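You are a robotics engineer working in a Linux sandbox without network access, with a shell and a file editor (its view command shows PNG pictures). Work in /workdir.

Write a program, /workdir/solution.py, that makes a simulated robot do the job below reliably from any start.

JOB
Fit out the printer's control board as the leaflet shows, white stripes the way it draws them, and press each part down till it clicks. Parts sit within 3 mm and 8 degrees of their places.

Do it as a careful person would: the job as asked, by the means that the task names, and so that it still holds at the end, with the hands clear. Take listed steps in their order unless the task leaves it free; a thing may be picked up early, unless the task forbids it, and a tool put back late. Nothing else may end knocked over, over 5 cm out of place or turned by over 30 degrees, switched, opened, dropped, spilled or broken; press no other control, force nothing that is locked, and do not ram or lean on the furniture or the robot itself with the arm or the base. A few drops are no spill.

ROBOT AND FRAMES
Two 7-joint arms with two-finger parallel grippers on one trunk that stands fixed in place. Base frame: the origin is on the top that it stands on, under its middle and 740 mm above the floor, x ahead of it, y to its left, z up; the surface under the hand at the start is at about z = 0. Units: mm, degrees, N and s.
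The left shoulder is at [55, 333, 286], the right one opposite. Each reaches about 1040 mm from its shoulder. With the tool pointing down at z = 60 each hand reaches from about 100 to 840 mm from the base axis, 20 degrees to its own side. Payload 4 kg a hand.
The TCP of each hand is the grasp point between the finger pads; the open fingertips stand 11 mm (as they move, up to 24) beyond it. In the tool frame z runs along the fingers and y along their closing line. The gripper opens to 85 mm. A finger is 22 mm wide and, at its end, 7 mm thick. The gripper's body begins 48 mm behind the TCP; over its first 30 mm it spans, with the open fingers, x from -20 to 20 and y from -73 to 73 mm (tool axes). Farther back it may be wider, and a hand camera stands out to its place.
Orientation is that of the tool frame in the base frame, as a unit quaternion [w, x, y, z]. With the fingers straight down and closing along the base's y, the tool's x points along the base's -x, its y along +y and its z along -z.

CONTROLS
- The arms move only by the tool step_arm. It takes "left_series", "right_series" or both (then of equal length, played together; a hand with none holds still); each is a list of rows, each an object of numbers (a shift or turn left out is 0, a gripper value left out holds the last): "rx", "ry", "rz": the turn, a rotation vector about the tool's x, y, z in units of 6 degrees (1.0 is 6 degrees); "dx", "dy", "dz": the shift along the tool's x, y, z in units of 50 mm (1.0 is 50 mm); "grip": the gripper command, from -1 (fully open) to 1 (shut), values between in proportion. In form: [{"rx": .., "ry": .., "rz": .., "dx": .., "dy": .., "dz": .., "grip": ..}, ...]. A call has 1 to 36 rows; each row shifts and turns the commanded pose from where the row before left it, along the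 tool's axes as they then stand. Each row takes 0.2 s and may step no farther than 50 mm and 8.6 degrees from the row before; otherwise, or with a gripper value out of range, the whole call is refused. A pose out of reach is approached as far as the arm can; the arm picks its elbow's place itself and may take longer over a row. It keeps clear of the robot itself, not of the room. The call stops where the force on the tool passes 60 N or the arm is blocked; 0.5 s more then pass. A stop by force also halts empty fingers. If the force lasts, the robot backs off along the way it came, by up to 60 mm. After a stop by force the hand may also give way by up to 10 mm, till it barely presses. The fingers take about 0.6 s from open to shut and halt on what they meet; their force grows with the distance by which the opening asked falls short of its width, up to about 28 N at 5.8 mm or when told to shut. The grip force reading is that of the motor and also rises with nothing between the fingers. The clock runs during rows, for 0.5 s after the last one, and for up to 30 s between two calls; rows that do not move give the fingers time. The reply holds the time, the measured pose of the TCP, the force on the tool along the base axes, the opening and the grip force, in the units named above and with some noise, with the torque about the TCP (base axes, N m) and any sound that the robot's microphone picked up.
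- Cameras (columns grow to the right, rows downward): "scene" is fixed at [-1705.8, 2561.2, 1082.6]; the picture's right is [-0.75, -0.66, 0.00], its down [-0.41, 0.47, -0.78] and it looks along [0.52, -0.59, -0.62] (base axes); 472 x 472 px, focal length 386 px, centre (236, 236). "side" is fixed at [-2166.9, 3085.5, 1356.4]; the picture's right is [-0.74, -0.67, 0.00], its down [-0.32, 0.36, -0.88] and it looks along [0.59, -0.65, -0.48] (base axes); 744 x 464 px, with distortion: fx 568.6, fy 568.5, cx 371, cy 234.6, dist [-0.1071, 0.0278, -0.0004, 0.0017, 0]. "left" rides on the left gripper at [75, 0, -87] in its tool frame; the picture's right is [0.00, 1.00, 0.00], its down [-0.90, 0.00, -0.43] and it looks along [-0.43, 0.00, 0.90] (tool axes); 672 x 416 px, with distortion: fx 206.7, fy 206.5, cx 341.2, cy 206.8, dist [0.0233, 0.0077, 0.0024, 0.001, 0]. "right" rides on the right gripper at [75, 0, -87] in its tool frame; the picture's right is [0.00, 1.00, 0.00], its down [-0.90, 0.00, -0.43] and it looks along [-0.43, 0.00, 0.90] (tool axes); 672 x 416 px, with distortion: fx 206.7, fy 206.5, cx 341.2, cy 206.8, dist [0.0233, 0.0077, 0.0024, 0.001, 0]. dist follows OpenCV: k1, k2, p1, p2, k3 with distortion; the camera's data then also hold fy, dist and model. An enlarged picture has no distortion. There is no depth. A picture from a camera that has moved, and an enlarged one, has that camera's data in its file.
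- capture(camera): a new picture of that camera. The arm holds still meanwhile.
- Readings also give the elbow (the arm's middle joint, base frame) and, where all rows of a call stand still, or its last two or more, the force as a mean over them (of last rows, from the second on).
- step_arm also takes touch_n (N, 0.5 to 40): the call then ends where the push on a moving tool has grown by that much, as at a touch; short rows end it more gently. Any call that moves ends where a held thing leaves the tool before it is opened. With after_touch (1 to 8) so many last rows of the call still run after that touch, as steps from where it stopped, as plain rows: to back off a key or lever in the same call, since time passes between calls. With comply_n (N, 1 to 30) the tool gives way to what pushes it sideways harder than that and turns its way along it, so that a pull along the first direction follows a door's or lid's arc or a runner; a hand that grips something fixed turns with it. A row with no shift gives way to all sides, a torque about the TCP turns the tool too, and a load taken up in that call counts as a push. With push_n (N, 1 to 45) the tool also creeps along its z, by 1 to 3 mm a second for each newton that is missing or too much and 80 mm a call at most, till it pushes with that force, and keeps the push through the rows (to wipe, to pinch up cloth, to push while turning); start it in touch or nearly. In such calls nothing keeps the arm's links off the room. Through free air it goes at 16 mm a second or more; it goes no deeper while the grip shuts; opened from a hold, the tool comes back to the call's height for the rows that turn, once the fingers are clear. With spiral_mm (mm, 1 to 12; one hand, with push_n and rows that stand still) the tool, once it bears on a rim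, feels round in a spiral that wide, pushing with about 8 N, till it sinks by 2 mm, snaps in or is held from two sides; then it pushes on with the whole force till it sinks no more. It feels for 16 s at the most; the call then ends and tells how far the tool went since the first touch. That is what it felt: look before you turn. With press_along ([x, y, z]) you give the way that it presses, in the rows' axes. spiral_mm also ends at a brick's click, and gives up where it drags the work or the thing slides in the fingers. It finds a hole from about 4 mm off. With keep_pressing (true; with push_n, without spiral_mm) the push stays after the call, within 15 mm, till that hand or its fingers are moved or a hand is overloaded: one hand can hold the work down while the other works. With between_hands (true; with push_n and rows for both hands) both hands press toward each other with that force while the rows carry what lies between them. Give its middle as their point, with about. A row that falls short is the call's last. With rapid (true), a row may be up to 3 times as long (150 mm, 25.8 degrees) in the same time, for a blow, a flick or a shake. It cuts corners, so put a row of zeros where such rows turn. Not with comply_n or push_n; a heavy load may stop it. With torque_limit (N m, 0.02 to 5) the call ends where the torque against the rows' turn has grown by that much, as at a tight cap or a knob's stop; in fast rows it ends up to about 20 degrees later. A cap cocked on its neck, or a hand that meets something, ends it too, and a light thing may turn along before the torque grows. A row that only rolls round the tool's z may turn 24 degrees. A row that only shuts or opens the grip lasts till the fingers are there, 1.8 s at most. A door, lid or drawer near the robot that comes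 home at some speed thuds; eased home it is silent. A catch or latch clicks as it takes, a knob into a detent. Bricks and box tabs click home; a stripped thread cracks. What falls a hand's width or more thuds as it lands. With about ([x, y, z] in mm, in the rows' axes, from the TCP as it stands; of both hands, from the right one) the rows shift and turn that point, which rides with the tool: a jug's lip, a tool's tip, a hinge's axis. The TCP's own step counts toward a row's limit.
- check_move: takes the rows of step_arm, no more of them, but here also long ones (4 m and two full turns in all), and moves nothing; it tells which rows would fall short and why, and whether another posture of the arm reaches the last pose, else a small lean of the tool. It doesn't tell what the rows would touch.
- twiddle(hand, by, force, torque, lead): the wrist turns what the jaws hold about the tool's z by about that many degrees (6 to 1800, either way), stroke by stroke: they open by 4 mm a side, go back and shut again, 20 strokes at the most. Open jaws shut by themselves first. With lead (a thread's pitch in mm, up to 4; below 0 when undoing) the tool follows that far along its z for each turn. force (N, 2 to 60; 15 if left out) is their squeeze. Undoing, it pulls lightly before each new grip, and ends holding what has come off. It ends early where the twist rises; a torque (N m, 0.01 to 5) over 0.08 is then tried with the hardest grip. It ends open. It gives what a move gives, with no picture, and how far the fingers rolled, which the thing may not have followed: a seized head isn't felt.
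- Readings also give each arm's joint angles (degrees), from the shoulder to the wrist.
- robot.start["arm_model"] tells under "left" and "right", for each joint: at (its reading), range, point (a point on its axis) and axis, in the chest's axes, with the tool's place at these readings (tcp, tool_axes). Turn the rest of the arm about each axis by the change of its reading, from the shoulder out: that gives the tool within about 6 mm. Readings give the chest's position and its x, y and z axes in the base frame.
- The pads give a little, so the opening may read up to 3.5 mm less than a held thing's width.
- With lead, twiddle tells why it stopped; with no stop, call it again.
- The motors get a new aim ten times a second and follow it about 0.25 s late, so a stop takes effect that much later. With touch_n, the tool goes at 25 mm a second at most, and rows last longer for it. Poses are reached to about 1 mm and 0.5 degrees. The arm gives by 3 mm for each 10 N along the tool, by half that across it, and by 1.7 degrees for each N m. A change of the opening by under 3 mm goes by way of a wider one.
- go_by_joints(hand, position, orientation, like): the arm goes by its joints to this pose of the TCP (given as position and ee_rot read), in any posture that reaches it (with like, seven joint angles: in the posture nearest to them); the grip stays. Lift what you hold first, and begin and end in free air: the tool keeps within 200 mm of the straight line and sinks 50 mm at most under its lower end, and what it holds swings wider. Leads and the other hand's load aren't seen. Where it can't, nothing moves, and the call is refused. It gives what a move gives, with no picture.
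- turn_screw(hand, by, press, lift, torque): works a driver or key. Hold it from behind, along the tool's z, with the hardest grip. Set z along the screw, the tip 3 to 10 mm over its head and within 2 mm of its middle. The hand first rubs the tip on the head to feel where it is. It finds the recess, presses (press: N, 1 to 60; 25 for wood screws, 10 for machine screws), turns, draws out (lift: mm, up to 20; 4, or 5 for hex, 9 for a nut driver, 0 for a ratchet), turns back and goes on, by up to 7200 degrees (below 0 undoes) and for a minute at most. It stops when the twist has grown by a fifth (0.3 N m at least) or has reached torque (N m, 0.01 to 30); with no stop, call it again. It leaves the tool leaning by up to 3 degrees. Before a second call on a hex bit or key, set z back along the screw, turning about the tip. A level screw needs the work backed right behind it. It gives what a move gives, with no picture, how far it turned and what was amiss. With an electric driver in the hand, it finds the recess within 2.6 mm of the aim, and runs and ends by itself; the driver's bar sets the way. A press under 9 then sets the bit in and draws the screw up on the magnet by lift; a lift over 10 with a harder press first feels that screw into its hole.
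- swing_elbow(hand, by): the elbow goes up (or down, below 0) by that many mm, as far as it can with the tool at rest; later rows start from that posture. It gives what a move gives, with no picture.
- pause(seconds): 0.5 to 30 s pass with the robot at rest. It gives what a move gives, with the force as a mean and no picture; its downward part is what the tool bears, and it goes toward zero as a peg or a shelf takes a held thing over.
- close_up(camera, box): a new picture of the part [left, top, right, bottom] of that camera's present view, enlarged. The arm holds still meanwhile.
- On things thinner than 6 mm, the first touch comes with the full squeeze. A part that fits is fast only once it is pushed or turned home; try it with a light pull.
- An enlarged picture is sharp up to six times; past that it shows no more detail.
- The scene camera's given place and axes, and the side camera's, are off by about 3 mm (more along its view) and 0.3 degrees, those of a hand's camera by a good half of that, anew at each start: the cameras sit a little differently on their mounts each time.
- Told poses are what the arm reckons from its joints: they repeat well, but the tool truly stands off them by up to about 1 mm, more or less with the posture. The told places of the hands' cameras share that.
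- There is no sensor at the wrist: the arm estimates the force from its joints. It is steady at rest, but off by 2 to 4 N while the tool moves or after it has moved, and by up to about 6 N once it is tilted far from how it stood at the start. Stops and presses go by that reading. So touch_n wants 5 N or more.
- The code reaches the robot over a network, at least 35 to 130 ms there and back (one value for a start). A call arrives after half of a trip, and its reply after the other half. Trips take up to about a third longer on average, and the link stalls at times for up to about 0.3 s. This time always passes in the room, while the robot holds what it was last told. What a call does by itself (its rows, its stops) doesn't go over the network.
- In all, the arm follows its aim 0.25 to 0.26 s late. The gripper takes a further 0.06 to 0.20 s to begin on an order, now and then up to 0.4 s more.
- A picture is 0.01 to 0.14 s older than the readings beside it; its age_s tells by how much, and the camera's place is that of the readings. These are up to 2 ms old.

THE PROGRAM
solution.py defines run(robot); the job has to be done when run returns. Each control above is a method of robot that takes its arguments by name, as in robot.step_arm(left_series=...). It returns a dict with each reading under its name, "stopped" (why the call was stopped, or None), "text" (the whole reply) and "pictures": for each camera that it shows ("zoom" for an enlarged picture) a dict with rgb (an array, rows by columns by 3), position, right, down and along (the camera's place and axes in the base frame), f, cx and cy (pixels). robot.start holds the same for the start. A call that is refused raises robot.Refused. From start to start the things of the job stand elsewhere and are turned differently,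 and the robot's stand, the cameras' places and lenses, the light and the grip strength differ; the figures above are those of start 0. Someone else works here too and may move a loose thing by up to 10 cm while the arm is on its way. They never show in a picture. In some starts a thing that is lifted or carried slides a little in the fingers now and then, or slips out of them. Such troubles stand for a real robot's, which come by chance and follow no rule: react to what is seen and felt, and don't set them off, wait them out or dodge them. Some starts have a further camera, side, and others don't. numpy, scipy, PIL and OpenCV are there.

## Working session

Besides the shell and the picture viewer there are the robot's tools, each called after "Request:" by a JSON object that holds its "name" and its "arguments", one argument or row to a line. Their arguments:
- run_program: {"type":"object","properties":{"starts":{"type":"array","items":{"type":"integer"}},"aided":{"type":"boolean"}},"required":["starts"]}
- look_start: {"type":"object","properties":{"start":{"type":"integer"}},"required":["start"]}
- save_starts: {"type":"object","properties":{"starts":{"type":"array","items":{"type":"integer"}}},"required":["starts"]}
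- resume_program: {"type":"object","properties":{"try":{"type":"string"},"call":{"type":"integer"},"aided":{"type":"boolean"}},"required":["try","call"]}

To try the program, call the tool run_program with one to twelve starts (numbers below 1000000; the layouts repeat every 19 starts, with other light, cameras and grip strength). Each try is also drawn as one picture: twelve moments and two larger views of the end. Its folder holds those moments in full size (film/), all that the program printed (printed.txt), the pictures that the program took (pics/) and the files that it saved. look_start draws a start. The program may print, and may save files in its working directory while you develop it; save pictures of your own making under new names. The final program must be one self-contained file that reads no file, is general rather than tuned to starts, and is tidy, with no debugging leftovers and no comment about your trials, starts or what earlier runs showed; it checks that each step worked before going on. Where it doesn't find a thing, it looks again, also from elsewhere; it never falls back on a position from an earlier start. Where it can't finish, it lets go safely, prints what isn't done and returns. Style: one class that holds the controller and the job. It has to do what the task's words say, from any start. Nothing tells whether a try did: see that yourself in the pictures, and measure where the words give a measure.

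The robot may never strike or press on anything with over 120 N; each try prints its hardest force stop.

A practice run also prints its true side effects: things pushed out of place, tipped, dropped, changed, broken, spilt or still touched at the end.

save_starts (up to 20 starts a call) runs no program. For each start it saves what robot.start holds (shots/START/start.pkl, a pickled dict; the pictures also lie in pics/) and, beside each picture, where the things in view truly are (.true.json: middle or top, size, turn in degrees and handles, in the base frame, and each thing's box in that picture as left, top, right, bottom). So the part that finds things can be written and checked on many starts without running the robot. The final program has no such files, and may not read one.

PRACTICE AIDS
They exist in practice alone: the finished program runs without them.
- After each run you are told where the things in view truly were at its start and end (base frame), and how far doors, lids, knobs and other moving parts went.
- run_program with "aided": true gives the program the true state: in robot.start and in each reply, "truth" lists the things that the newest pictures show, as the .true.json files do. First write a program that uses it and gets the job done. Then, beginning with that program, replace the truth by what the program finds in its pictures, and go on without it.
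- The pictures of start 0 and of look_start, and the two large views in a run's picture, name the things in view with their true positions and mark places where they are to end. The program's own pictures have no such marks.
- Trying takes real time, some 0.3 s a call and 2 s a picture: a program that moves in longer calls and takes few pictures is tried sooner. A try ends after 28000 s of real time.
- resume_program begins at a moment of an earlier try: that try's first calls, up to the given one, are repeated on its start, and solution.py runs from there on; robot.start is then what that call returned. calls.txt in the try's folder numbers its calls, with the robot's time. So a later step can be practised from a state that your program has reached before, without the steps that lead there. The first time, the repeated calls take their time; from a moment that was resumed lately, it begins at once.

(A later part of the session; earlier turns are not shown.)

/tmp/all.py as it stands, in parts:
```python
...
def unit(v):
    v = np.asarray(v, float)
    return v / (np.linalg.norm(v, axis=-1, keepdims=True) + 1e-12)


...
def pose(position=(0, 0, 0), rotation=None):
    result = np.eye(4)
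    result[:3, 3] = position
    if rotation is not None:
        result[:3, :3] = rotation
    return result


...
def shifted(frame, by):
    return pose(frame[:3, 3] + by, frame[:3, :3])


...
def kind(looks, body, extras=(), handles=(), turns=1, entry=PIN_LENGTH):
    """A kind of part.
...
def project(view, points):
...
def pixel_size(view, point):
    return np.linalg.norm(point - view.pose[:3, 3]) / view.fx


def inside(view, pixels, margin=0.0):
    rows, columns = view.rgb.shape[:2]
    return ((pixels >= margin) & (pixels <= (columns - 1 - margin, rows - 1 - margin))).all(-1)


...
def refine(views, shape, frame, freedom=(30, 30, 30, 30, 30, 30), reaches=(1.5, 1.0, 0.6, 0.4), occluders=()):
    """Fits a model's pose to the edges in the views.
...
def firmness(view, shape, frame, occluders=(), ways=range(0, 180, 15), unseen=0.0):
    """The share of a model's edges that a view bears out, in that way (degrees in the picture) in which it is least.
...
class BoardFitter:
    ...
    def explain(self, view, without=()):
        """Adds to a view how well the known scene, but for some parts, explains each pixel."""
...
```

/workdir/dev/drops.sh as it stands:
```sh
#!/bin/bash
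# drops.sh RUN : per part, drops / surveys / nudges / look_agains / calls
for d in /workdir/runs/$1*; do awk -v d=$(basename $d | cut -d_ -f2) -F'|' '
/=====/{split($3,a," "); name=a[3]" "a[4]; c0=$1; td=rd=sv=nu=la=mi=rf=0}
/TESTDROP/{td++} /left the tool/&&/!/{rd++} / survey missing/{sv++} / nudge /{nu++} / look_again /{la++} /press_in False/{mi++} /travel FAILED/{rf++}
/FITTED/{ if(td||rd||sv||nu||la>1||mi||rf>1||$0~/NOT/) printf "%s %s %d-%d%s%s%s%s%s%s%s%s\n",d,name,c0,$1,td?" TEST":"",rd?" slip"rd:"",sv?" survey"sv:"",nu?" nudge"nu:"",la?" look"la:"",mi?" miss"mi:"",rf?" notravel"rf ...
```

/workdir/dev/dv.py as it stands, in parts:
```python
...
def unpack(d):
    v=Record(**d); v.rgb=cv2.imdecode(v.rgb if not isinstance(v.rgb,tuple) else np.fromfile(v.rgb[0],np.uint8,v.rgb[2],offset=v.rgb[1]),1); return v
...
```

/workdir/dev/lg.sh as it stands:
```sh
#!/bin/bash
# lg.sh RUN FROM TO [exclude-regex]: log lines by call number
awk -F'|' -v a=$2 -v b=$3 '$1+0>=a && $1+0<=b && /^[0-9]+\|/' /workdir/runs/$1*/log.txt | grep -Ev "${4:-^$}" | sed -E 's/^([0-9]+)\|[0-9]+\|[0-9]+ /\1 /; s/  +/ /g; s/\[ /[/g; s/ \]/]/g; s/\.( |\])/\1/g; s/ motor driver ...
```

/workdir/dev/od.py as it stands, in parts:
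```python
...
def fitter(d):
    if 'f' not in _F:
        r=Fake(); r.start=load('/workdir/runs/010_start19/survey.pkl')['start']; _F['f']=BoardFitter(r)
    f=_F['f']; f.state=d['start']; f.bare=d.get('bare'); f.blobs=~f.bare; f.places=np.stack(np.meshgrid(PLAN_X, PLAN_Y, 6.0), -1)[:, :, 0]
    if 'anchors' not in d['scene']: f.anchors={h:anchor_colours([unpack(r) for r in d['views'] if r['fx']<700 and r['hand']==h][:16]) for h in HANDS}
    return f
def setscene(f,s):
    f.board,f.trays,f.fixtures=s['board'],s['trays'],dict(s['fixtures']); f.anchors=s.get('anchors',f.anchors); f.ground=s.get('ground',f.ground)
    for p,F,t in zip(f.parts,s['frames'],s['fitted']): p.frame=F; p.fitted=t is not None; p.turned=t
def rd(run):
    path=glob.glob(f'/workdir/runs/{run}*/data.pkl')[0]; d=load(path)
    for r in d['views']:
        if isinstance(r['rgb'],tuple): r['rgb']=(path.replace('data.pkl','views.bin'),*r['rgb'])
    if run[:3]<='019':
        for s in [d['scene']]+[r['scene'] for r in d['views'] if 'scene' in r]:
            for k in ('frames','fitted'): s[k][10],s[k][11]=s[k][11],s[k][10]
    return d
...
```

Request:
{"name": "run_program", "arguments": {
  "starts": [165,166,167,168,169,170,171,177]
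}}

```text
start 165: the program ran to its end; ended at 1196 s after 673 calls; force stops 0; side effects: none; picture: runs/031_start165/film.png
truly, at the start (base frame, mm): control board middle [462.0, -64.0, 21.0], turned -91.0 degrees; green motor driver middle [320.0, 190.0, 11.0], turned 38.0 degrees; red motor driver middle [452.0, 146.0, 11.0], turned -20.0 degrees; orange motor driver middle [378.0, 356.0, 7.0], turned -45.0 degrees; bed relay middle [218.0, -366.0, 10.0], turned 46.0 degrees; blue fuse middle [347.0, -77.0, 3.0], turned 7.0 degrees; red fuse middle [317.0, 78.0, 3.0], turned -57.0 degrees; green terminal plug middle [339.0, -145.0, 12.0], turned 169.0 degrees; purple heat sink middle [274.0, -76.0, 7.0], turned -95.0 degrees; green heat sink middle [426.0, 81.0, 7.0], turned 152.0 degrees; red heat sink middle [248.0, 109.0, 7.0], turned -22.0 degrees; orange heat sink middle [381.0, 71.0, 7.0], turned 93.0 degrees; fan bridge middle [579.0, 350.0, 24.0], turned -23.0 degrees; board leaflet middle [631.0, -67.0, 133.0], turned -91.0 degrees; left module tray middle [391.0, 194.0, 7.0], turned -90.0 degrees; right module tray middle [375.0, -334.0, 7.0], turned -94.0 degrees
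truly, at the end (base frame, mm): control board middle [463.0, -64.0, 21.0], turned -91.0 degrees; green motor driver middle [493.0, -48.0, 32.0], turned -91.0 degrees; red motor driver middle [492.0, -80.0, 32.0], turned -91.0 degrees; orange motor driver middle [492.0, -112.0, 32.0], turned -91.0 degrees; processor module middle [436.0, -63.0, 32.0], turned -92.0 degrees; bed relay middle [435.0, -99.0, 37.0], turned -92.0 degrees; blue fuse middle [437.0, -29.0, 34.0], turned 89.0 degrees; red fuse middle [437.0, -1.0, 34.0], turned 89.0 degrees; green terminal plug middle [419.0, -133.0, 37.0], turned -91.0 degrees; grey terminal plug middle [452.0, -133.0, 37.0], turned -92.0 degrees; purple heat sink middle [492.0, -16.0, 44.0], turned -92.0 degrees; green heat sink middle [491.0, -48.0, 44.0], turned 89.0 degrees; red heat sink middle [490.0, -80.0, 44.0], turned -91.0 degrees; orange heat sink middle [490.0, -112.0, 44.0], turned -1.0 degrees; fan bridge middle [493.0, -64.0, 46.0], turned -91.0 degrees
not fitted []

start 166: the program ran to its end; ended at 1067 s after 571 calls; force stops 0; side effects: none; picture: runs/031_start166/film.png
truly, at the start (base frame, mm): control board middle [458.0, 50.0, 21.0], turned -90.0 degrees; green motor driver middle [432.0, 502.0, 7.0], turned -1.0 degrees; red motor driver middle [245.0, 354.0, 11.0], turned -159.0 degrees; orange motor driver middle [333.0, 25.0, 7.0], turned 142.0 degrees; blue fuse middle [392.0, -87.0, 3.0], turned 28.0 degrees; red fuse middle [314.0, -282.0, 12.0], turned 90.0 degrees; green terminal plug middle [416.0, -317.0, 12.0], turned 18.0 degrees; grey terminal plug middle [344.0, -208.0, 16.0], turned 148.0 degrees; purple heat sink middle [435.0, 209.0, 7.0],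 turned 72.0 degrees; green heat sink middle [239.0, -19.0, 7.0], turned 180.0 degrees; red heat sink middle [442.0, 280.0, 11.0], turned -66.0 degrees; orange heat sink middle [371.0, 380.0, 11.0], turned -153.0 degrees; fan bridge middle [532.0, 401.0, 24.0], turned -115.0 degrees; board leaflet middle [626.0, 50.0, 133.0], turned -90.0 degrees; right module tray middle [368.0, -200.0, 7.0], turned -90.0 degrees; left module tray middle [339.0, 316.0, 7.0], turned -90.0 degrees
truly, at the end (base frame, mm): control board middle [458.0, 50.0, 21.0], turned -90.0 degrees; green motor driver middle [488.0, 66.0, 32.0], turned -90.0 degrees; processor module middle [431.0, 50.0, 32.0], turned -90.0 degrees; bed relay middle [431.0, 14.0, 37.0], turned -90.0 degrees; blue fuse middle [431.0, 84.0, 34.0], turned 90.0 degrees; green terminal plug middle [417.0, -20.0, 37.0], turned -90.0 degrees; grey terminal plug middle [450.0, -20.0, 37.0], turned -90.0 degrees; purple heat sink middle [486.0, 98.0, 44.0], turned 180.0 degrees; red heat sink middle [486.0, 34.0, 44.0], turned 180.0 degrees; orange heat sink middle [486.0, 2.0, 44.0], turned 180.0 degrees; fan bridge middle [488.0, 50.0, 46.0], turned 90.0 degrees
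not fitted []

start 167: the program ran to its end; ended at 1150 s after 620 calls; force stops 0; side effects: none; picture: runs/031_start167/film.png
truly, at the start (base frame, mm): control board middle [400.0, 244.0, 21.0], turned 58.0 degrees; purple motor driver middle [417.0, 419.0, 13.0], turned 36.0 degrees; green motor driver middle [238.0, 337.0, 7.0], turned -61.0 degrees; red motor driver middle [372.0, 610.0, 7.0], turned 66.0 degrees; orange motor driver middle [381.0, 693.0, 7.0], turned -11.0 degrees; processor module middle [306.0, 19.0, 13.0], turned -26.0 degrees; bed relay middle [193.0, 168.0, 12.0], turned 3.0 degrees; blue fuse middle [209.0, 261.0, 3.0], turned 165.0 degrees; red fuse middle [393.0, -26.0, 11.0], turned 35.0 degrees; green terminal plug middle [195.0, -56.0, 12.0], turned 145.0 degrees; grey terminal plug middle [330.0, 62.0, 12.0], turned -22.0 degrees; purple heat sink middle [176.0, 354.0, 7.0], turned -55.0 degrees; green heat sink middle [352.0, 560.0, 11.0], turned 102.0 degrees; red heat sink middle [426.0, 651.0, 7.0], turned 146.0 degrees; orange heat sink middle [172.0, 400.0, 7.0], turned 105.0 degrees; fan bridge middle [620.0, 605.0, 24.0], turned 66.0 degrees
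truly, at the end (base frame, mm): control board middle [400.0, 244.0, 21.0], turned 58.0 degrees; purple motor driver middle [349.0, 220.0, 32.0], turned 58.0 degrees; red motor driver middle [383.0, 274.0, 32.0], turned 58.0 degrees; orange motor driver middle [401.0, 301.0, 32.0], turned 58.0 degrees; processor module middle [423.0, 229.0, 32.0], turned 58.0 degrees; bed relay middle [442.0, 260.0, 37.0], turned -122.0 degrees; blue fuse middle [405.0, 200.0, 34.0], turned -121.0 degrees; red fuse middle [390.0, 177.0, 34.0], turned -121.0 degrees; green terminal plug middle [473.0, 280.0, 37.0], turned 58.0 degrees; grey terminal plug middle [445.0, 298.0, 37.0], turned 58.0 degrees; green heat sink middle [368.0, 245.0, 44.0], turned -32.0 degrees; red heat sink middle [385.0, 272.0, 44.0], turned -32.0 degrees; fan bridge middle [375.0, 260.0, 46.0], turned -123.0 degrees
not fitted []

start 168: the program ran to its end; ended at 1203 s after 662 calls; force stops 0; side effects: none; picture: runs/031_start168/film.png
truly, at the start (base frame, mm): control board middle [271.0, 107.0, 21.0], turned -143.0 degrees; purple motor driver middle [330.0, 474.0, 7.0], turned 29.0 degrees; red motor driver middle [170.0, 425.0, 7.0], turned -173.0 degrees; orange motor driver middle [274.0, 294.0, 11.0], turned 47.0 degrees; processor module middle [176.0, -41.0, 7.0], turned 97.0 degrees; bed relay middle [253.0, -133.0, 15.0], turned -168.0 degrees; blue fuse middle [338.0, -46.0, 3.0], turned -20.0 degrees; red fuse middle [354.0, -255.0, 9.0], turned -86.0 degrees; green terminal plug middle [441.0, -6.0, 12.0], turned -138.0 degrees; grey terminal plug middle [464.0, -111.0, 8.0], turned -88.0 degrees; purple heat sink middle [572.0, 447.0, 7.0], turned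 39.0 degrees; green heat sink middle [289.0, 401.0, 11.0], turned -41.0 degrees; orange heat sink middle [217.0, 352.0, 11.0], turned 29.0 degrees; fan bridge middle [486.0, 418.0, 24.0], turned -79.0 degrees; board leaflet middle [581.0, 82.0, 133.0], turned -91.0 degrees; right module tray middle [333.0, -184.0, 7.0], turned -86.0 degrees
truly, at the end (base frame, mm): control board middle [271.0, 106.0, 21.0], turned -143.0 degrees; purple motor driver middle [328.0, 111.0, 32.0], turned -143.0 degrees; green motor driver middle [302.0, 92.0, 32.0], turned -143.0 degrees; red motor driver middle [276.0, 73.0, 32.0], turned -143.0 degrees; orange motor driver middle [251.0, 54.0, 32.0], turned -144.0 degrees; processor module middle [255.0, 128.0, 32.0], turned -143.0 degrees; bed relay middle [226.0, 107.0, 37.0], turned 37.0 degrees; blue fuse middle [283.0, 148.0, 34.0], turned -145.0 degrees; green terminal plug middle [190.0, 99.0, 37.0], turned -143.0 degrees; grey terminal plug middle [210.0, 72.0, 37.0], turned -144.0 degrees; purple heat sink middle [327.0, 113.0, 44.0], turned 127.0 degrees; green heat sink middle [301.0, 94.0, 44.0], turned -144.0 degrees; orange heat sink middle [250.0, 55.0, 44.0], turned 127.0 degrees; fan bridge middle [289.0, 82.0, 46.0], turned 36.0 degrees; blue lead middle [313.0, -640.0, 3.0]; yellow lead middle [337.0, -580.0, 3.0]
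not fitted []

start 169: the program ran to its end; ended at 1527 s after 774 calls; force stops 0; side effects: none; picture: runs/031_start169/film.png
truly, at the start (base frame, mm): control board middle [458.0, -100.0, 21.0], turned -90.0 degrees; green motor driver middle [440.0, 18.0, 7.0], turned -170.0 degrees; red motor driver middle [368.0, 286.0, 7.0], turned -4.0 degrees; orange motor driver middle [274.0, 97.0, 11.0], turned -114.0 degrees; processor module middle [310.0, -489.0, 7.0], turned -39.0 degrees; bed relay middle [432.0, -298.0, 16.0], turned -68.0 degrees; red fuse middle [421.0, -378.0, 7.0], turned 117.0 degrees; green terminal plug middle [416.0, -237.0, 12.0], turned -13.0 degrees; grey terminal plug middle [469.0, -287.0, 16.0], turned 156.0 degrees; green heat sink middle [528.0, 136.0, 7.0], turned 6.0 degrees; orange heat sink middle [329.0, -78.0, 7.0], turned -119.0 degrees; fan bridge middle [617.0, 276.0, 24.0], turned -83.0 degrees; board leaflet middle [626.0, -100.0, 133.0], turned -90.0 degrees; right module tray middle [368.0, -350.0, 7.0], turned -90.0 degrees; left module tray middle [354.0, 141.0, 7.0], turned -90.0 degrees; black plug middle [435.0, -530.0, 8.0], turned 0.0 degrees
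truly, at the end (base frame, mm): control board middle [458.0, -100.0, 21.0], turned -90.0 degrees; green motor driver middle [488.0, -84.0, 32.0], turned -90.0 degrees; red motor driver middle [488.0, -116.0, 32.0], turned -90.0 degrees; orange motor driver middle [488.0, -148.0, 32.0], turned -90.0 degrees; processor module middle [432.0, -100.0, 32.0], turned -90.0 degrees; bed relay middle [431.0, -136.0, 37.0], turned -90.0 degrees; blue fuse middle [432.0, -66.0, 35.0], turned 90.0 degrees; green terminal plug middle [416.0, -170.0, 36.0], turned -90.0 degrees; grey terminal plug middle [450.0, -170.0, 37.0], turned -91.0 degrees; green heat sink middle [486.0, -84.0, 44.0], turned -90.0 degrees; red heat sink middle [486.0, -116.0, 44.0], turned -90.0 degrees; orange heat sink middle [486.0, -148.0, 44.0], turned 90.0 degrees; fan bridge middle [488.0, -100.0, 46.0], turned -90.0 degrees; blue plug middle [363.0, -578.0, 8.0], turned 0.0 degrees
not fitted []

start 170: the program ran to its end; ended at 1750 s after 893 calls; force stops 0; side effects: none; picture: runs/031_start170/film.png
truly, at the start (base frame, mm): control board middle [458.0, 150.0, 21.0], turned -90.0 degrees; purple motor driver middle [282.0, 248.0, 7.0], turned 147.0 degrees; green motor driver middle [351.0, 268.0, 7.0], turned 173.0 degrees; red motor driver middle [490.0, 352.0, 7.0], turned 24.0 degrees; processor module middle [386.0, -156.0, 11.0], turned -88.0 degrees; bed relay middle [420.0, 18.0, 12.0], turned 78.0 degrees; blue fuse middle [314.0, 129.0, 3.0], turned -127.0 degrees; red fuse middle [357.0, 27.0, 3.0], turned 11.0 degrees; green terminal plug middle [296.0, 74.0, 12.0], turned -25.0 degrees; grey terminal plug middle [448.0, -117.0, 16.0], turned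 27.0 degrees; purple heat sink middle [518.0, 403.0, 7.0], turned -116.0 degrees; green heat sink middle [287.0, 209.0, 7.0], turned 180.0 degrees; red heat sink middle [339.0, 188.0, 7.0], turned 126.0 degrees; orange heat sink middle [195.0, 155.0, 7.0], turned 10.0 degrees; fan bridge middle [608.0, 578.0, 24.0], turned 21.0 degrees; right module tray middle [384.0, -110.0, 7.0], turned -100.0 degrees
truly, at the end (base frame, mm): control board middle [458.0, 150.0, 21.0], turned -90.0 degrees; purple motor driver middle [488.0, 198.0, 32.0], turned -90.0 degrees; green motor driver middle [488.0, 166.0, 32.0], turned -90.0 degrees; red motor driver middle [488.0, 134.0, 32.0], turned -90.0 degrees; processor module middle [431.0, 150.0, 32.0], turned -90.0 degrees; bed relay middle [431.0, 114.0, 37.0], turned 90.0 degrees; blue fuse middle [432.0, 183.0, 36.0], turned 92.0 degrees; red fuse middle [432.0, 212.0, 34.0], turned 90.0 degrees; green terminal plug middle [416.0, 80.0, 36.0], turned -90.0 degrees; grey terminal plug middle [449.0, 80.0, 37.0], turned -90.0 degrees; purple heat sink middle [486.0, 198.0, 44.0], turned 0.0 degrees; green heat sink middle [486.0, 166.0, 44.0], turned 90.0 degrees; red heat sink middle [486.0, 134.0, 44.0], turned 0.0 degrees; fan bridge middle [488.0, 150.0, 46.0], turned -90.0 degrees; blue lead middle [363.0, -590.0, 3.0]
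not fitted []

start 171: the program ran to its end; ended at 872 s after 495 calls; force stops 0; side effects: none; picture: runs/031_start171/film.png
truly, at the start (base frame, mm): control board middle [348.0, 462.0, 21.0], turned 57.0 degrees; purple motor driver middle [490.0, 369.0, 7.0], turned 169.0 degrees; red motor driver middle [401.0, 651.0, 11.0], turned 23.0 degrees; orange motor driver middle [213.0, 657.0, 7.0], turned -109.0 degrees; processor module middle [347.0, 301.0, 7.0], turned -136.0 degrees; bed relay middle [165.0, 103.0, 12.0], turned -19.0 degrees; blue fuse middle [468.0, 314.0, 3.0], turned 63.0 degrees; red fuse middle [296.0, 177.0, 7.0], turned -142.0 degrees; green terminal plug middle [426.0, 311.0, 12.0], turned 111.0 degrees; grey terminal plug middle [355.0, 168.0, 16.0], turned -129.0 degrees; purple heat sink middle [507.0, 706.0, 7.0], turned -12.0 degrees; green heat sink middle [175.0, 595.0, 7.0], turned -137.0 degrees; red heat sink middle [245.0, 827.0, 7.0], turned 139.0 degrees; orange heat sink middle [337.0, 846.0, 7.0], turned -125.0 degrees; fan bridge middle [594.0, 814.0, 24.0], turned 103.0 degrees; yellow plug middle [387.0, 22.0, 8.0], turned 0.0 degrees
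truly, at the end (base frame, mm): control board middle [348.0, 462.0, 21.0], turned 57.0 degrees; green motor driver middle [314.0, 465.0, 32.0], turned 57.0 degrees; red motor driver middle [332.0, 492.0, 32.0], turned 57.0 degrees; orange motor driver middle [349.0, 519.0, 32.0], turned 57.0 degrees; processor module middle [371.0, 448.0, 32.0], turned 57.0 degrees; bed relay middle [391.0, 478.0, 37.0], turned 57.0 degrees; blue fuse middle [353.0, 419.0, 34.0], turned -123.0 degrees; red fuse middle [338.0, 395.0, 34.0], turned -123.0 degrees; green terminal plug middle [422.0, 498.0, 37.0], turned 57.0 degrees; grey terminal plug middle [394.0, 516.0, 37.0], turned 57.0 degrees; purple heat sink middle [299.0, 437.0, 44.0], turned -123.0 degrees; green heat sink middle [316.0, 464.0, 44.0], turned -123.0 degrees; red heat sink middle [334.0, 491.0, 44.0], turned 147.0 degrees; orange heat sink middle [351.0, 518.0, 44.0], turned 57.0 degrees; fan bridge middle [323.0, 479.0, 46.0], turned -123.0 degrees; blue plug middle [363.0, -552.0, 8.0], turned 180.0 degrees
not fitted []

start 177: the program ran to its end; ended at 949 s after 553 calls; force stops 0; side effects: none; picture: runs/031_start177/film.png
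truly, at the start (base frame, mm): control board middle [339.0, 82.0, 21.0], turned -17.0 degrees; purple motor driver middle [294.0, 277.0, 11.0], turned -2.0 degrees; green motor driver middle [437.0, 354.0, 15.0], turned 103.0 degrees; red motor driver middle [563.0, 471.0, 7.0], turned 76.0 degrees; orange motor driver middle [359.0, 291.0, 11.0], turned 89.0 degrees; processor module middle [283.0, -291.0, 7.0], turned -119.0 degrees; bed relay middle [229.0, -170.0, 16.0], turned -157.0 degrees; blue fuse middle [439.0, -47.0, 3.0], turned 20.0 degrees; purple heat sink middle [183.0, 160.0, 7.0], turned 132.0 degrees; green heat sink middle [179.0, 208.0, 7.0], turned 164.0 degrees; red heat sink middle [169.0, 10.0, 7.0], turned 18.0 degrees; orange heat sink middle [309.0, 207.0, 7.0], turned -45.0 degrees; fan bridge middle [576.0, 396.0, 24.0], turned 179.0 degrees; board leaflet middle [576.0, 100.0, 133.0], turned -90.0 degrees; right module tray middle [328.0, -143.0, 7.0], turned -89.0 degrees; left module tray middle [331.0, 337.0, 7.0], turned -92.0 degrees
truly, at the end (base frame, mm): control board middle [339.0, 82.0, 21.0], turned -17.0 degrees; purple motor driver middle [302.0, 125.0, 32.0], turned -17.0 degrees; green motor driver middle [332.0, 116.0, 32.0], turned -17.0 degrees; red motor driver middle [363.0, 106.0, 32.0], turned -17.0 degrees; orange motor driver middle [394.0, 96.0, 32.0], turned -17.0 degrees; processor module middle [331.0, 56.0, 32.0], turned -18.0 degrees; bed relay middle [365.0, 45.0, 37.0], turned -17.0 degrees; blue fuse middle [298.0, 66.0, 34.0], turned 163.0 degrees; green terminal plug middle [393.0, 22.0, 37.0], turned -17.0 degrees; grey terminal plug middle [403.0, 52.0, 37.0], turned -17.0 degrees; orange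 heat sink middle [393.0, 95.0, 44.0], turned -107.0 degrees; fan bridge middle [348.0, 111.0, 46.0], turned 163.0 degrees; blue lead middle [313.0, -640.0, 3.0]; yellow lead middle [337.0, -580.0, 3.0]; red lead middle [361.0, -640.0, 3.0]
not fitted []
```

```bash
cd /workdir; dev/drops.sh 031; for s in 169 170; do echo == $s; a=$(grep '===== blue fuse' runs/031_start$s/log.txt | cut -d'|' -f1); b=$(grep 'FITTED blue fuse' runs/031_start$s/log.txt | cut -d'|' -f1); W=170 dev/lg.sh 031_start$s $((b-22)) $b; grep -h "heard.*pop" runs/031_start$s/log.txt | cut -c1-100; done; for d in runs/031*; do tail -1 $d/log.txt; done
```

```text
start165 red motor 145-231 survey1 look1 notravel1
start165 orange motor 231-318 slip1 survey1 notravel1
start165 blue processor 417-468 slip1 notravel1
start167 purple motor 90-166 survey1 look1 notravel1
start167 blue fuse 442-509 slip1 notravel1
start168 green motor 118-203 survey1 look1 notravel1
start169 purple motor 103-234 slip1 survey1 notravel2
start169 orange motor 364-442 slip1 look1 notravel4
start170 red motor 141-296 slip1 survey1 look1 notravel2
start170 pale fan 617-891 slip1 survey2 look6 notravel9
== 169
669 sight d[-0.3 -0.1 -0.1] [0 0 0.1] f0.59 c0.37
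671 sight d[0.1 0 0] [0 0 0.2] f0.56 c0.34
672 slide True z20.9 err[0.6 -0.3 0.8] F[2 -1 2] 
673 set_gap gap 18.8 force 33 F[1.9 -1.4 3.3]
676 hold True [-0.4 0 0] [-0.1 -4.6 0.1] f0.97 
676 plan blue fuse left w19 lean-30 c5.2 cost 6.4 SEAT
679 board True [0.2 0 0.3] yaw -0.01 z0.9 s0.87
680 hold True [0 0 0] [-0.1 0.1 0.1] f0.94 
682 hold True [0 0 -0.1] [0 0.1 0] f0.96 
683 board True [-0.2 0.9 0.1] yaw 0.09 z1.0 s0.84
684 slide True z65.3 err[-0.2 -0.4 0.6] F[0 -2 0] 
685 slide True z56.3 err[0.3 -0.5 4.3] F[-2 0 9] 
686 ! step_arm None ['heard: snap']
686 slide True z52.3 err[0.5 -0.6 5.9] F[-3 1 10] 
686 press_in True at [0.5 -0.6 0.9] []
687 slide True z57.4 err[0.3 -0.6 0.2] F[-1 -1 2] 
691 seat True True [0.2 -0.9 0.5] [-0.2 -0.1 0.1] f0.99
691 FITTED blue fuse
691 ===== greyP greyP c[468.6 -288 15.7] up[0 0 1] yaw156
691 plan greyP right w16 lean0 c0.7 cost 1.4 SEAT
== 170
546 sight d[0.7 0.9 -0.1] [0 0 -0.2] f0.84 c0.94
547 slide True z23.2 err[0.4 0.2 1.1] F[-4 0 8] 
548 set_gap gap 18.7 force 38 F[-3.1 0.3 8.2]
551 hold True [-0.1 0 -0.1] [0 -0.2 0] f0.80 
551 plan blue fuse left w19 lean45 c6.1 cost 9.2 SEAT
554 board True [0.6 -0.7 -0.1] yaw -0.06 z-0.2 s0.81
555 hold True [-0.1 0 -0.1] [0 -0.2 0] f1.00 
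557 hold True [-0.1 0 0] [0 0 0] f0.98 
558 board True [-0.1 0.4 -0.3] yaw 0.04 z-0.4 s0.80
559 slide True z59.7 err[-0.1 0.3 -0.3] F[-3 0 4] 
560 slide True z50.7 err[0.4 0.1 2.6] F[-4 0 10] 
561 slide True z46.7 err[0.4 -0.1 4.6] F[-5 1 14] 
562 ! step_arm None ['heard: snap']
562 slide True z43.7 err[0.4 -0.1 7.2] F[-6 1 21] 
562 press_in True at [0.4 -0.1 -0.8] []
563 slide True z50.1 err[0.5 -0.1 0.8] F[-4 1 8] 
567 seat True True [0.7 0.3 -0.5] [0.2 0 0.1] f0.84
567 FITTED blue fuse
567 ===== greyP greyP c[449.1 -117.7 15.7] up[0.01 -0.03 1] yaw28
567 plan greyP left w16 lean0 c0.9 cost 1.0 SEAT
673|1196|1964 END []
571|1067|1752 END []
620|1150|1899 END []
662|1203|1940 END []
774|1527|2348 END []
893|1750|2800 END []
495|872|1604 END []
553|949|1637 END []
```

```bash
cd /workdir; W=170 dev/lg.sh 031_start170 617 893 'slide True|None n0|340 855|390 795|board True|hold True|set_gap' | cut -c1-150 | head -90; grep -c heard runs/031_start170/log.txt; grep heard runs/031_start170/log.txt | grep -v snap | cut -c1-200
```

```text
617 seat True True [0.2 0.1 -0.6] [-0.5 -0.1 0.1] f0.91
617 FITTED greenP
617 ===== pale fan bridge pale fan bridge c[608.4 579 23.1] up[0 0 1] yaw21
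617 plan pale fan bridge left w44 lean0 c2.0 cost 2.0 SEAT
621 sight d[-0.4 -0.6 0.4] [0 -0.1 0] f0.98 c0.97
623 sight d[0.8 0.5 0.8] [0.6 0 0] f0.98 c0.98
628 plan pale fan bridge left w44 lean0 c2.0 cost 2.0 SEAT
634 hold False [-8.1 0 1.4] [0 -16.2 0] f0.65 pale fan bridge
636 plan pale fan bridge left w44 lean15 c3.1 cost 3.4 SEAT
637 ! go_by_joints stopped (left hand): the held thing left the tool; the commanded pose is now the measured one []
637 travel FAILED left [490 143 138] z[0 0.16 -0.99] x[0 0.99 0.16] from [22 26 -2 91 2 62 65]
640 identify left [488 150 30] pale fan bridge c[527.5 156.2 27.3] up[-0.32 -0.42 -0.85] yaw-83 m 0.33 s 0.80 | other None | alt 0.27
640 travel FAILED left [420 745 430] z[0 0 -1] x[0 -1 0] from [37 22 1 83 12 76 80]
685 survey missing [] (96s)
685 plan pale fan bridge left w44 lean-150 c2.0 cost 25.8 STAGE pale fan bridge c[144 532 81] up[1 0 0] yaw120
690 sight d[0.5 1.9 0] [0 0 0] f0.12 c0.48
693 identify [180 692 24] nothing
693 look_again pale fan bridge False
693 travel FAILED left [390 795 430] z[0 0 -1] x[0 -1 0] from [-16 43 -1 88 34 89 -148]
737 identify right [510 216 30] pale fan bridge c[520.4 146.6 50.1] up[0 -0.17 -0.99] yaw-90 m 0.82 s 0.85 | other None | alt 0.54
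737 survey missing [] (167s)
737 plan pale fan bridge right w14 lean135 c5.5 cost 28.9 STAGE pale fan bridge c[288 228 20.7] up[0 0.99 0.12] yaw150
740 sight d[0 0.1 0.3] [0.4 -0.5 -0.1] f0.53 c0.48
742 sight d[0.5 -0.2 -0.3] [-0.2 -0.2 -0.4] f0.53 c0.15
745 identify right [521 147 49] pale fan bridge c[521 147.3 49.2] up[-0.01 -0.18 -0.98] yaw-90 m 0.70 s 0.91 | other None | alt 0.37
745 look_again pale fan bridge True (8s)
745 plan pale fan bridge left w14 lean135 c5.5 cost 30.8 STAGE pale fan bridge c[288 148 20.7] up[0 0.99 0.12] yaw-30
753 sight d[0.3 -0.7 -0.9] [-0.2 0.1 0.2] f0.67 c0.28
755 sight d[0.3 0.1 -0.2] [0 -0.3 0.4] f0.56 c0.03
759 identify left [521 147 48] pale fan bridge c[521.8 146.3 49.5] up[0 -0.18 -0.98] yaw-90 m 0.87 s 0.94 | other None | alt 0.51
759 look_again pale fan bridge True (10s)
759 plan pale fan bridge left w14 lean-135 c7.3 cost 30.8 STAGE pale fan bridge c[288 228 20.7] up[0 0.99 0.12] yaw150
764 sight d[-1.2 0.1 0.1] [0.3 0 0.2] f0.86 c0.90
766 sight d[0.2 -0.1 0] [-0.1 0 0] f0.84 c0.81
771 plan pale fan bridge left w14 lean-135 c7.3 cost 28.9 STAGE pale fan bridge c[288 116 20.7] up[0 0.99 0.12] yaw150
771 travel FAILED left [202 115 74] z[0.39 0.68 -0.62] x[-0.31 -0.54 -0.78] from [58 42 2 133 -58 -52 4]
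771 plan pale fan bridge left w14 lean-135 c7.3 cost 31.4 STAGE pale fan bridge c[288 116 20.7] up[0 0.99 0.12] yaw150
771 travel FAILED left [202 115 74] z[0.39 0.68 -0.62] x[-0.31 -0.54 -0.78] from [58 42 2 133 -58 -52 4]
771 plan pale fan bridge left w14 lean-135 c7.3 cost 33.9 STAGE pale fan bridge c[288 116 20.7] up[0 0.99 0.12] yaw150
771 travel FAILED left [202 115 74] z[0.39 0.68 -0.62] x[-0.31 -0.54 -0.78] from [58 42 2 133 -58 -52 4]
771 plan pale fan bridge left w14 lean-135 c7.3 cost 36.4 STAGE pale fan bridge c[288 116 20.7] up[0 0.99 0.12] yaw150
771 travel FAILED left [202 115 74] z[0.39 0.68 -0.62] x[-0.31 -0.54 -0.78] from [58 42 2 133 -58 -52 4]
771 plan pale fan bridge None
771 travel FAILED left [144 -54 87] z[0.71 -0.01 -0.7] x[0.7 0 0.71] from [58 42 2 133 -58 -52 4]
771 travel FAILED left [128 42 87] z[0.71 -0.01 -0.7] x[0.7 0 0.71] from [58 42 2 133 -58 -52 4]
780 sight d[-0.1 0 -0.1] [-0.3 0.5 0] f0.85 c0.93
780 plan pale fan bridge right w14 lean135 c5.5 cost 35.3 STAGE pale fan bridge c[288 228 20.7] up[0 0.99 0.12] yaw150
788 sight d[0.4 0.9 -0.5] [0.1 -0.1 -0.3] f0.62 c0.43
790 sight d[0.3 -0.1 0.5] [0 -0.3 -0.1] f0.51 c0.09
793 identify right [521 147 48] pale fan bridge c[520.9 147.4 49] up[-0.01 -0.17 -0.99] yaw-90 m 0.70 s 0.92 | other None | alt 0.37
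793 look_again pale fan bridge True (8s)
793 plan pale fan bridge left w14 lean135 c5.5 cost 36.7 STAGE pale fan bridge c[288 148 20.7] up[0 0.99 0.12] yaw-30
801 sight d[0 -0.7 -0.8] [-0.5 -0.1 0] f0.68 c0.32
803 sight d[0.9 0 -0.1] [0.1 0.1 0.4] f0.52 c-0.02
807 identify left [521 147 48] pale fan bridge c[521.7 145.9 49.9] up[-0.01 0.17 -0.99] yaw90 m 0.87 s 0.97 | other None | alt 0.46
807 look_again pale fan bridge True (10s)
807 plan pale fan bridge right w14 lean135 c5.5 cost 32.3 STAGE pale fan bridge c[288 228 20.7] up[0 -0.99 0.12] yaw-30
814 sight d[-0.7 0.4 -0.6] [0.6 -0.2 0] f0.57 c0.45
816 sight d[0.2 0.4 0.2] [-0.1 -0.1 -0.3] f0.51 c0.18
819 identify right [521 147 48] pale fan bridge c[521.1 147.5 49.3] up[0.01 0.17 -0.99] yaw90 m 0.69 s 0.89 | other None | alt 0.39
819 look_again pale fan bridge True
819 plan pale fan bridge left w14 lean135 c5.5 cost 33.8 STAGE pale fan bridge c[288 148 20.7] up[0 -0.99 0.12] yaw150
827 sight d[0.2 -0.9 -0.7] [-0.4 0.2 0.1] f0.62 c0.32
829 sight d[0.4 -0.1 -0.3] [0 -0.4 0.3] f0.62 c-0.03
834 plan pale fan bridge left w14 lean135 c5.5 cost 31.7 STAGE pale fan bridge c[288 196 20.7] up[0 -0.99 0.12] yaw150
844 sight d[1.6 0.7 0.3] [0 0.2 0] f0.84 c0.75
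844 plan pale fan bridge left w40 lean60 c6.8 cost 18.5 STAGE pale fan bridge c[288 212 23.5] up[0 0 1] yaw0
849 sight d[-0.7 -0.3 -0.8] [0 -0.3 -0.1] f0.94 c0.53
851 sight d[0 0.2 -0.1] [0 0.1 -0.1] f0.56 c0.53
856 plan pale fan bridge left w40 lean60 c6.8 cost 18.5 STAGE pale fan bridge c[192 84 23.5] up[0 0 1] yaw90
866 sight d[0.5 0.3 -0.2] [0 0 -0.2] f0.68 c0.92
866 plan pale fan bridge left w44 lean-15 c1.9 cost 2.1 SEAT
870 sight d[-0.4 -0.2 0.1] [0 0 -0.2] f0.95 c0.95
872 sight d[-0.2 0.2 -0.1] [0 0 0] f0.89 c0.92
877 plan pale fan bridge left w44 lean-15 c2.0 cost 2.1 SEAT
886 ! step_arm None ['heard: snap']
886 press_in True at [-0.6 0.2 -0.1] [] (9s)
891 seat True True [-0.4 0.2 -0.1] [-0.1 0 0] f0.88
891 FITTED pale fan bridge
893 END []
15
```

```bash
cd /workdir; cat > dev/o_h.py <<'E'
exec(open('/workdir/dev/od.py').read())
run,name,c0=sys.argv[1:4]; d=rd(run); f=fitter(d); P={p.name:p for p in f.parts}; ims=[]
for r in d['views']:
    if r['call']>=int(c0) and 'board' in r:
        v=unpack(r); setscene(f,r['scene']); p=P[name]
        if not p.fitted: continue
        f.explain(v,[q for q in f.parts if q.fitted]); B=r['board']; seat=B@p.seat@p.turned
        if not inside(v,project(v,seat[:3,3]),20): continue
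        o=[]
        for h in (0,1,2,3):
            F=shifted(seat,h*Z); o.append('%.2f'%firmness(v,p.kind.looks,F,v.occluders))
        F,s=refine([v],p.kind.looks,shifted(seat,Z),(0.3,0.3,3,1,1,1),(2,1.5,1,.6,.4),v.occluders)
        print(r['call'],'px %.2f'%pixel_size(v,seat[:3,3]),'ray',unit(seat[:3,3]-v.pose[:3,3]).round(2),o,(F-seat)[:3,3].round(1),'%.2f'%s)
E
python3 dev/o_h.py 031_start170 'blue fuse' 560; python3 dev/o_h.py 031_start170 'red fuse' 560
```

```text
581 px 0.44 ray [-0.08  0.74 -0.67] ['0.00', '0.54', '0.19', '0.00'] [0.  0.  1.3] 0.78
605 px 0.44 ray [ 0.06  0.74 -0.67] ['0.00', '0.54', '0.37', '0.00'] [0.  0.  1.3] 0.71
631 px 0.51 ray [-0.25  0.48 -0.84] ['0.65', '0.78', '0.84', '0.19'] [0. 0. 1.] 0.83
879 px 0.54 ray [-0.26  0.61 -0.75] ['0.37', '0.17', '0.11', '0.07'] [ 0.   0.  -0.1] 0.60
883 px 0.53 ray [-0.3   0.68 -0.67] ['0.38', '0.18', '0.22', '0.08'] [0.  0.  2.2] 0.47
581 px 0.48 ray [-0.07  0.79 -0.61] ['0.71', '0.00', '0.00', '0.56'] [ 0.  -0.  -0.3] 0.87
605 px 0.48 ray [ 0.05  0.78 -0.62] ['0.37', '0.00', '0.00', '0.44'] [ 0.1 -0.  -0. ] 0.45
631 px 0.54 ray [-0.24  0.57 -0.79] ['0.00', '0.00', '0.00', '0.00'] [0. 0. 1.] 0.00
879 px 0.58 ray [-0.24  0.68 -0.69] ['0.22', '0.27', '0.34', '0.36'] [0.  0.  1.9] 0.54
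883 px 0.58 ray [-0.27  0.75 -0.61] ['0.00', '0.00', '0.00', '0.00'] [0. 0. 1.] 0.00
```

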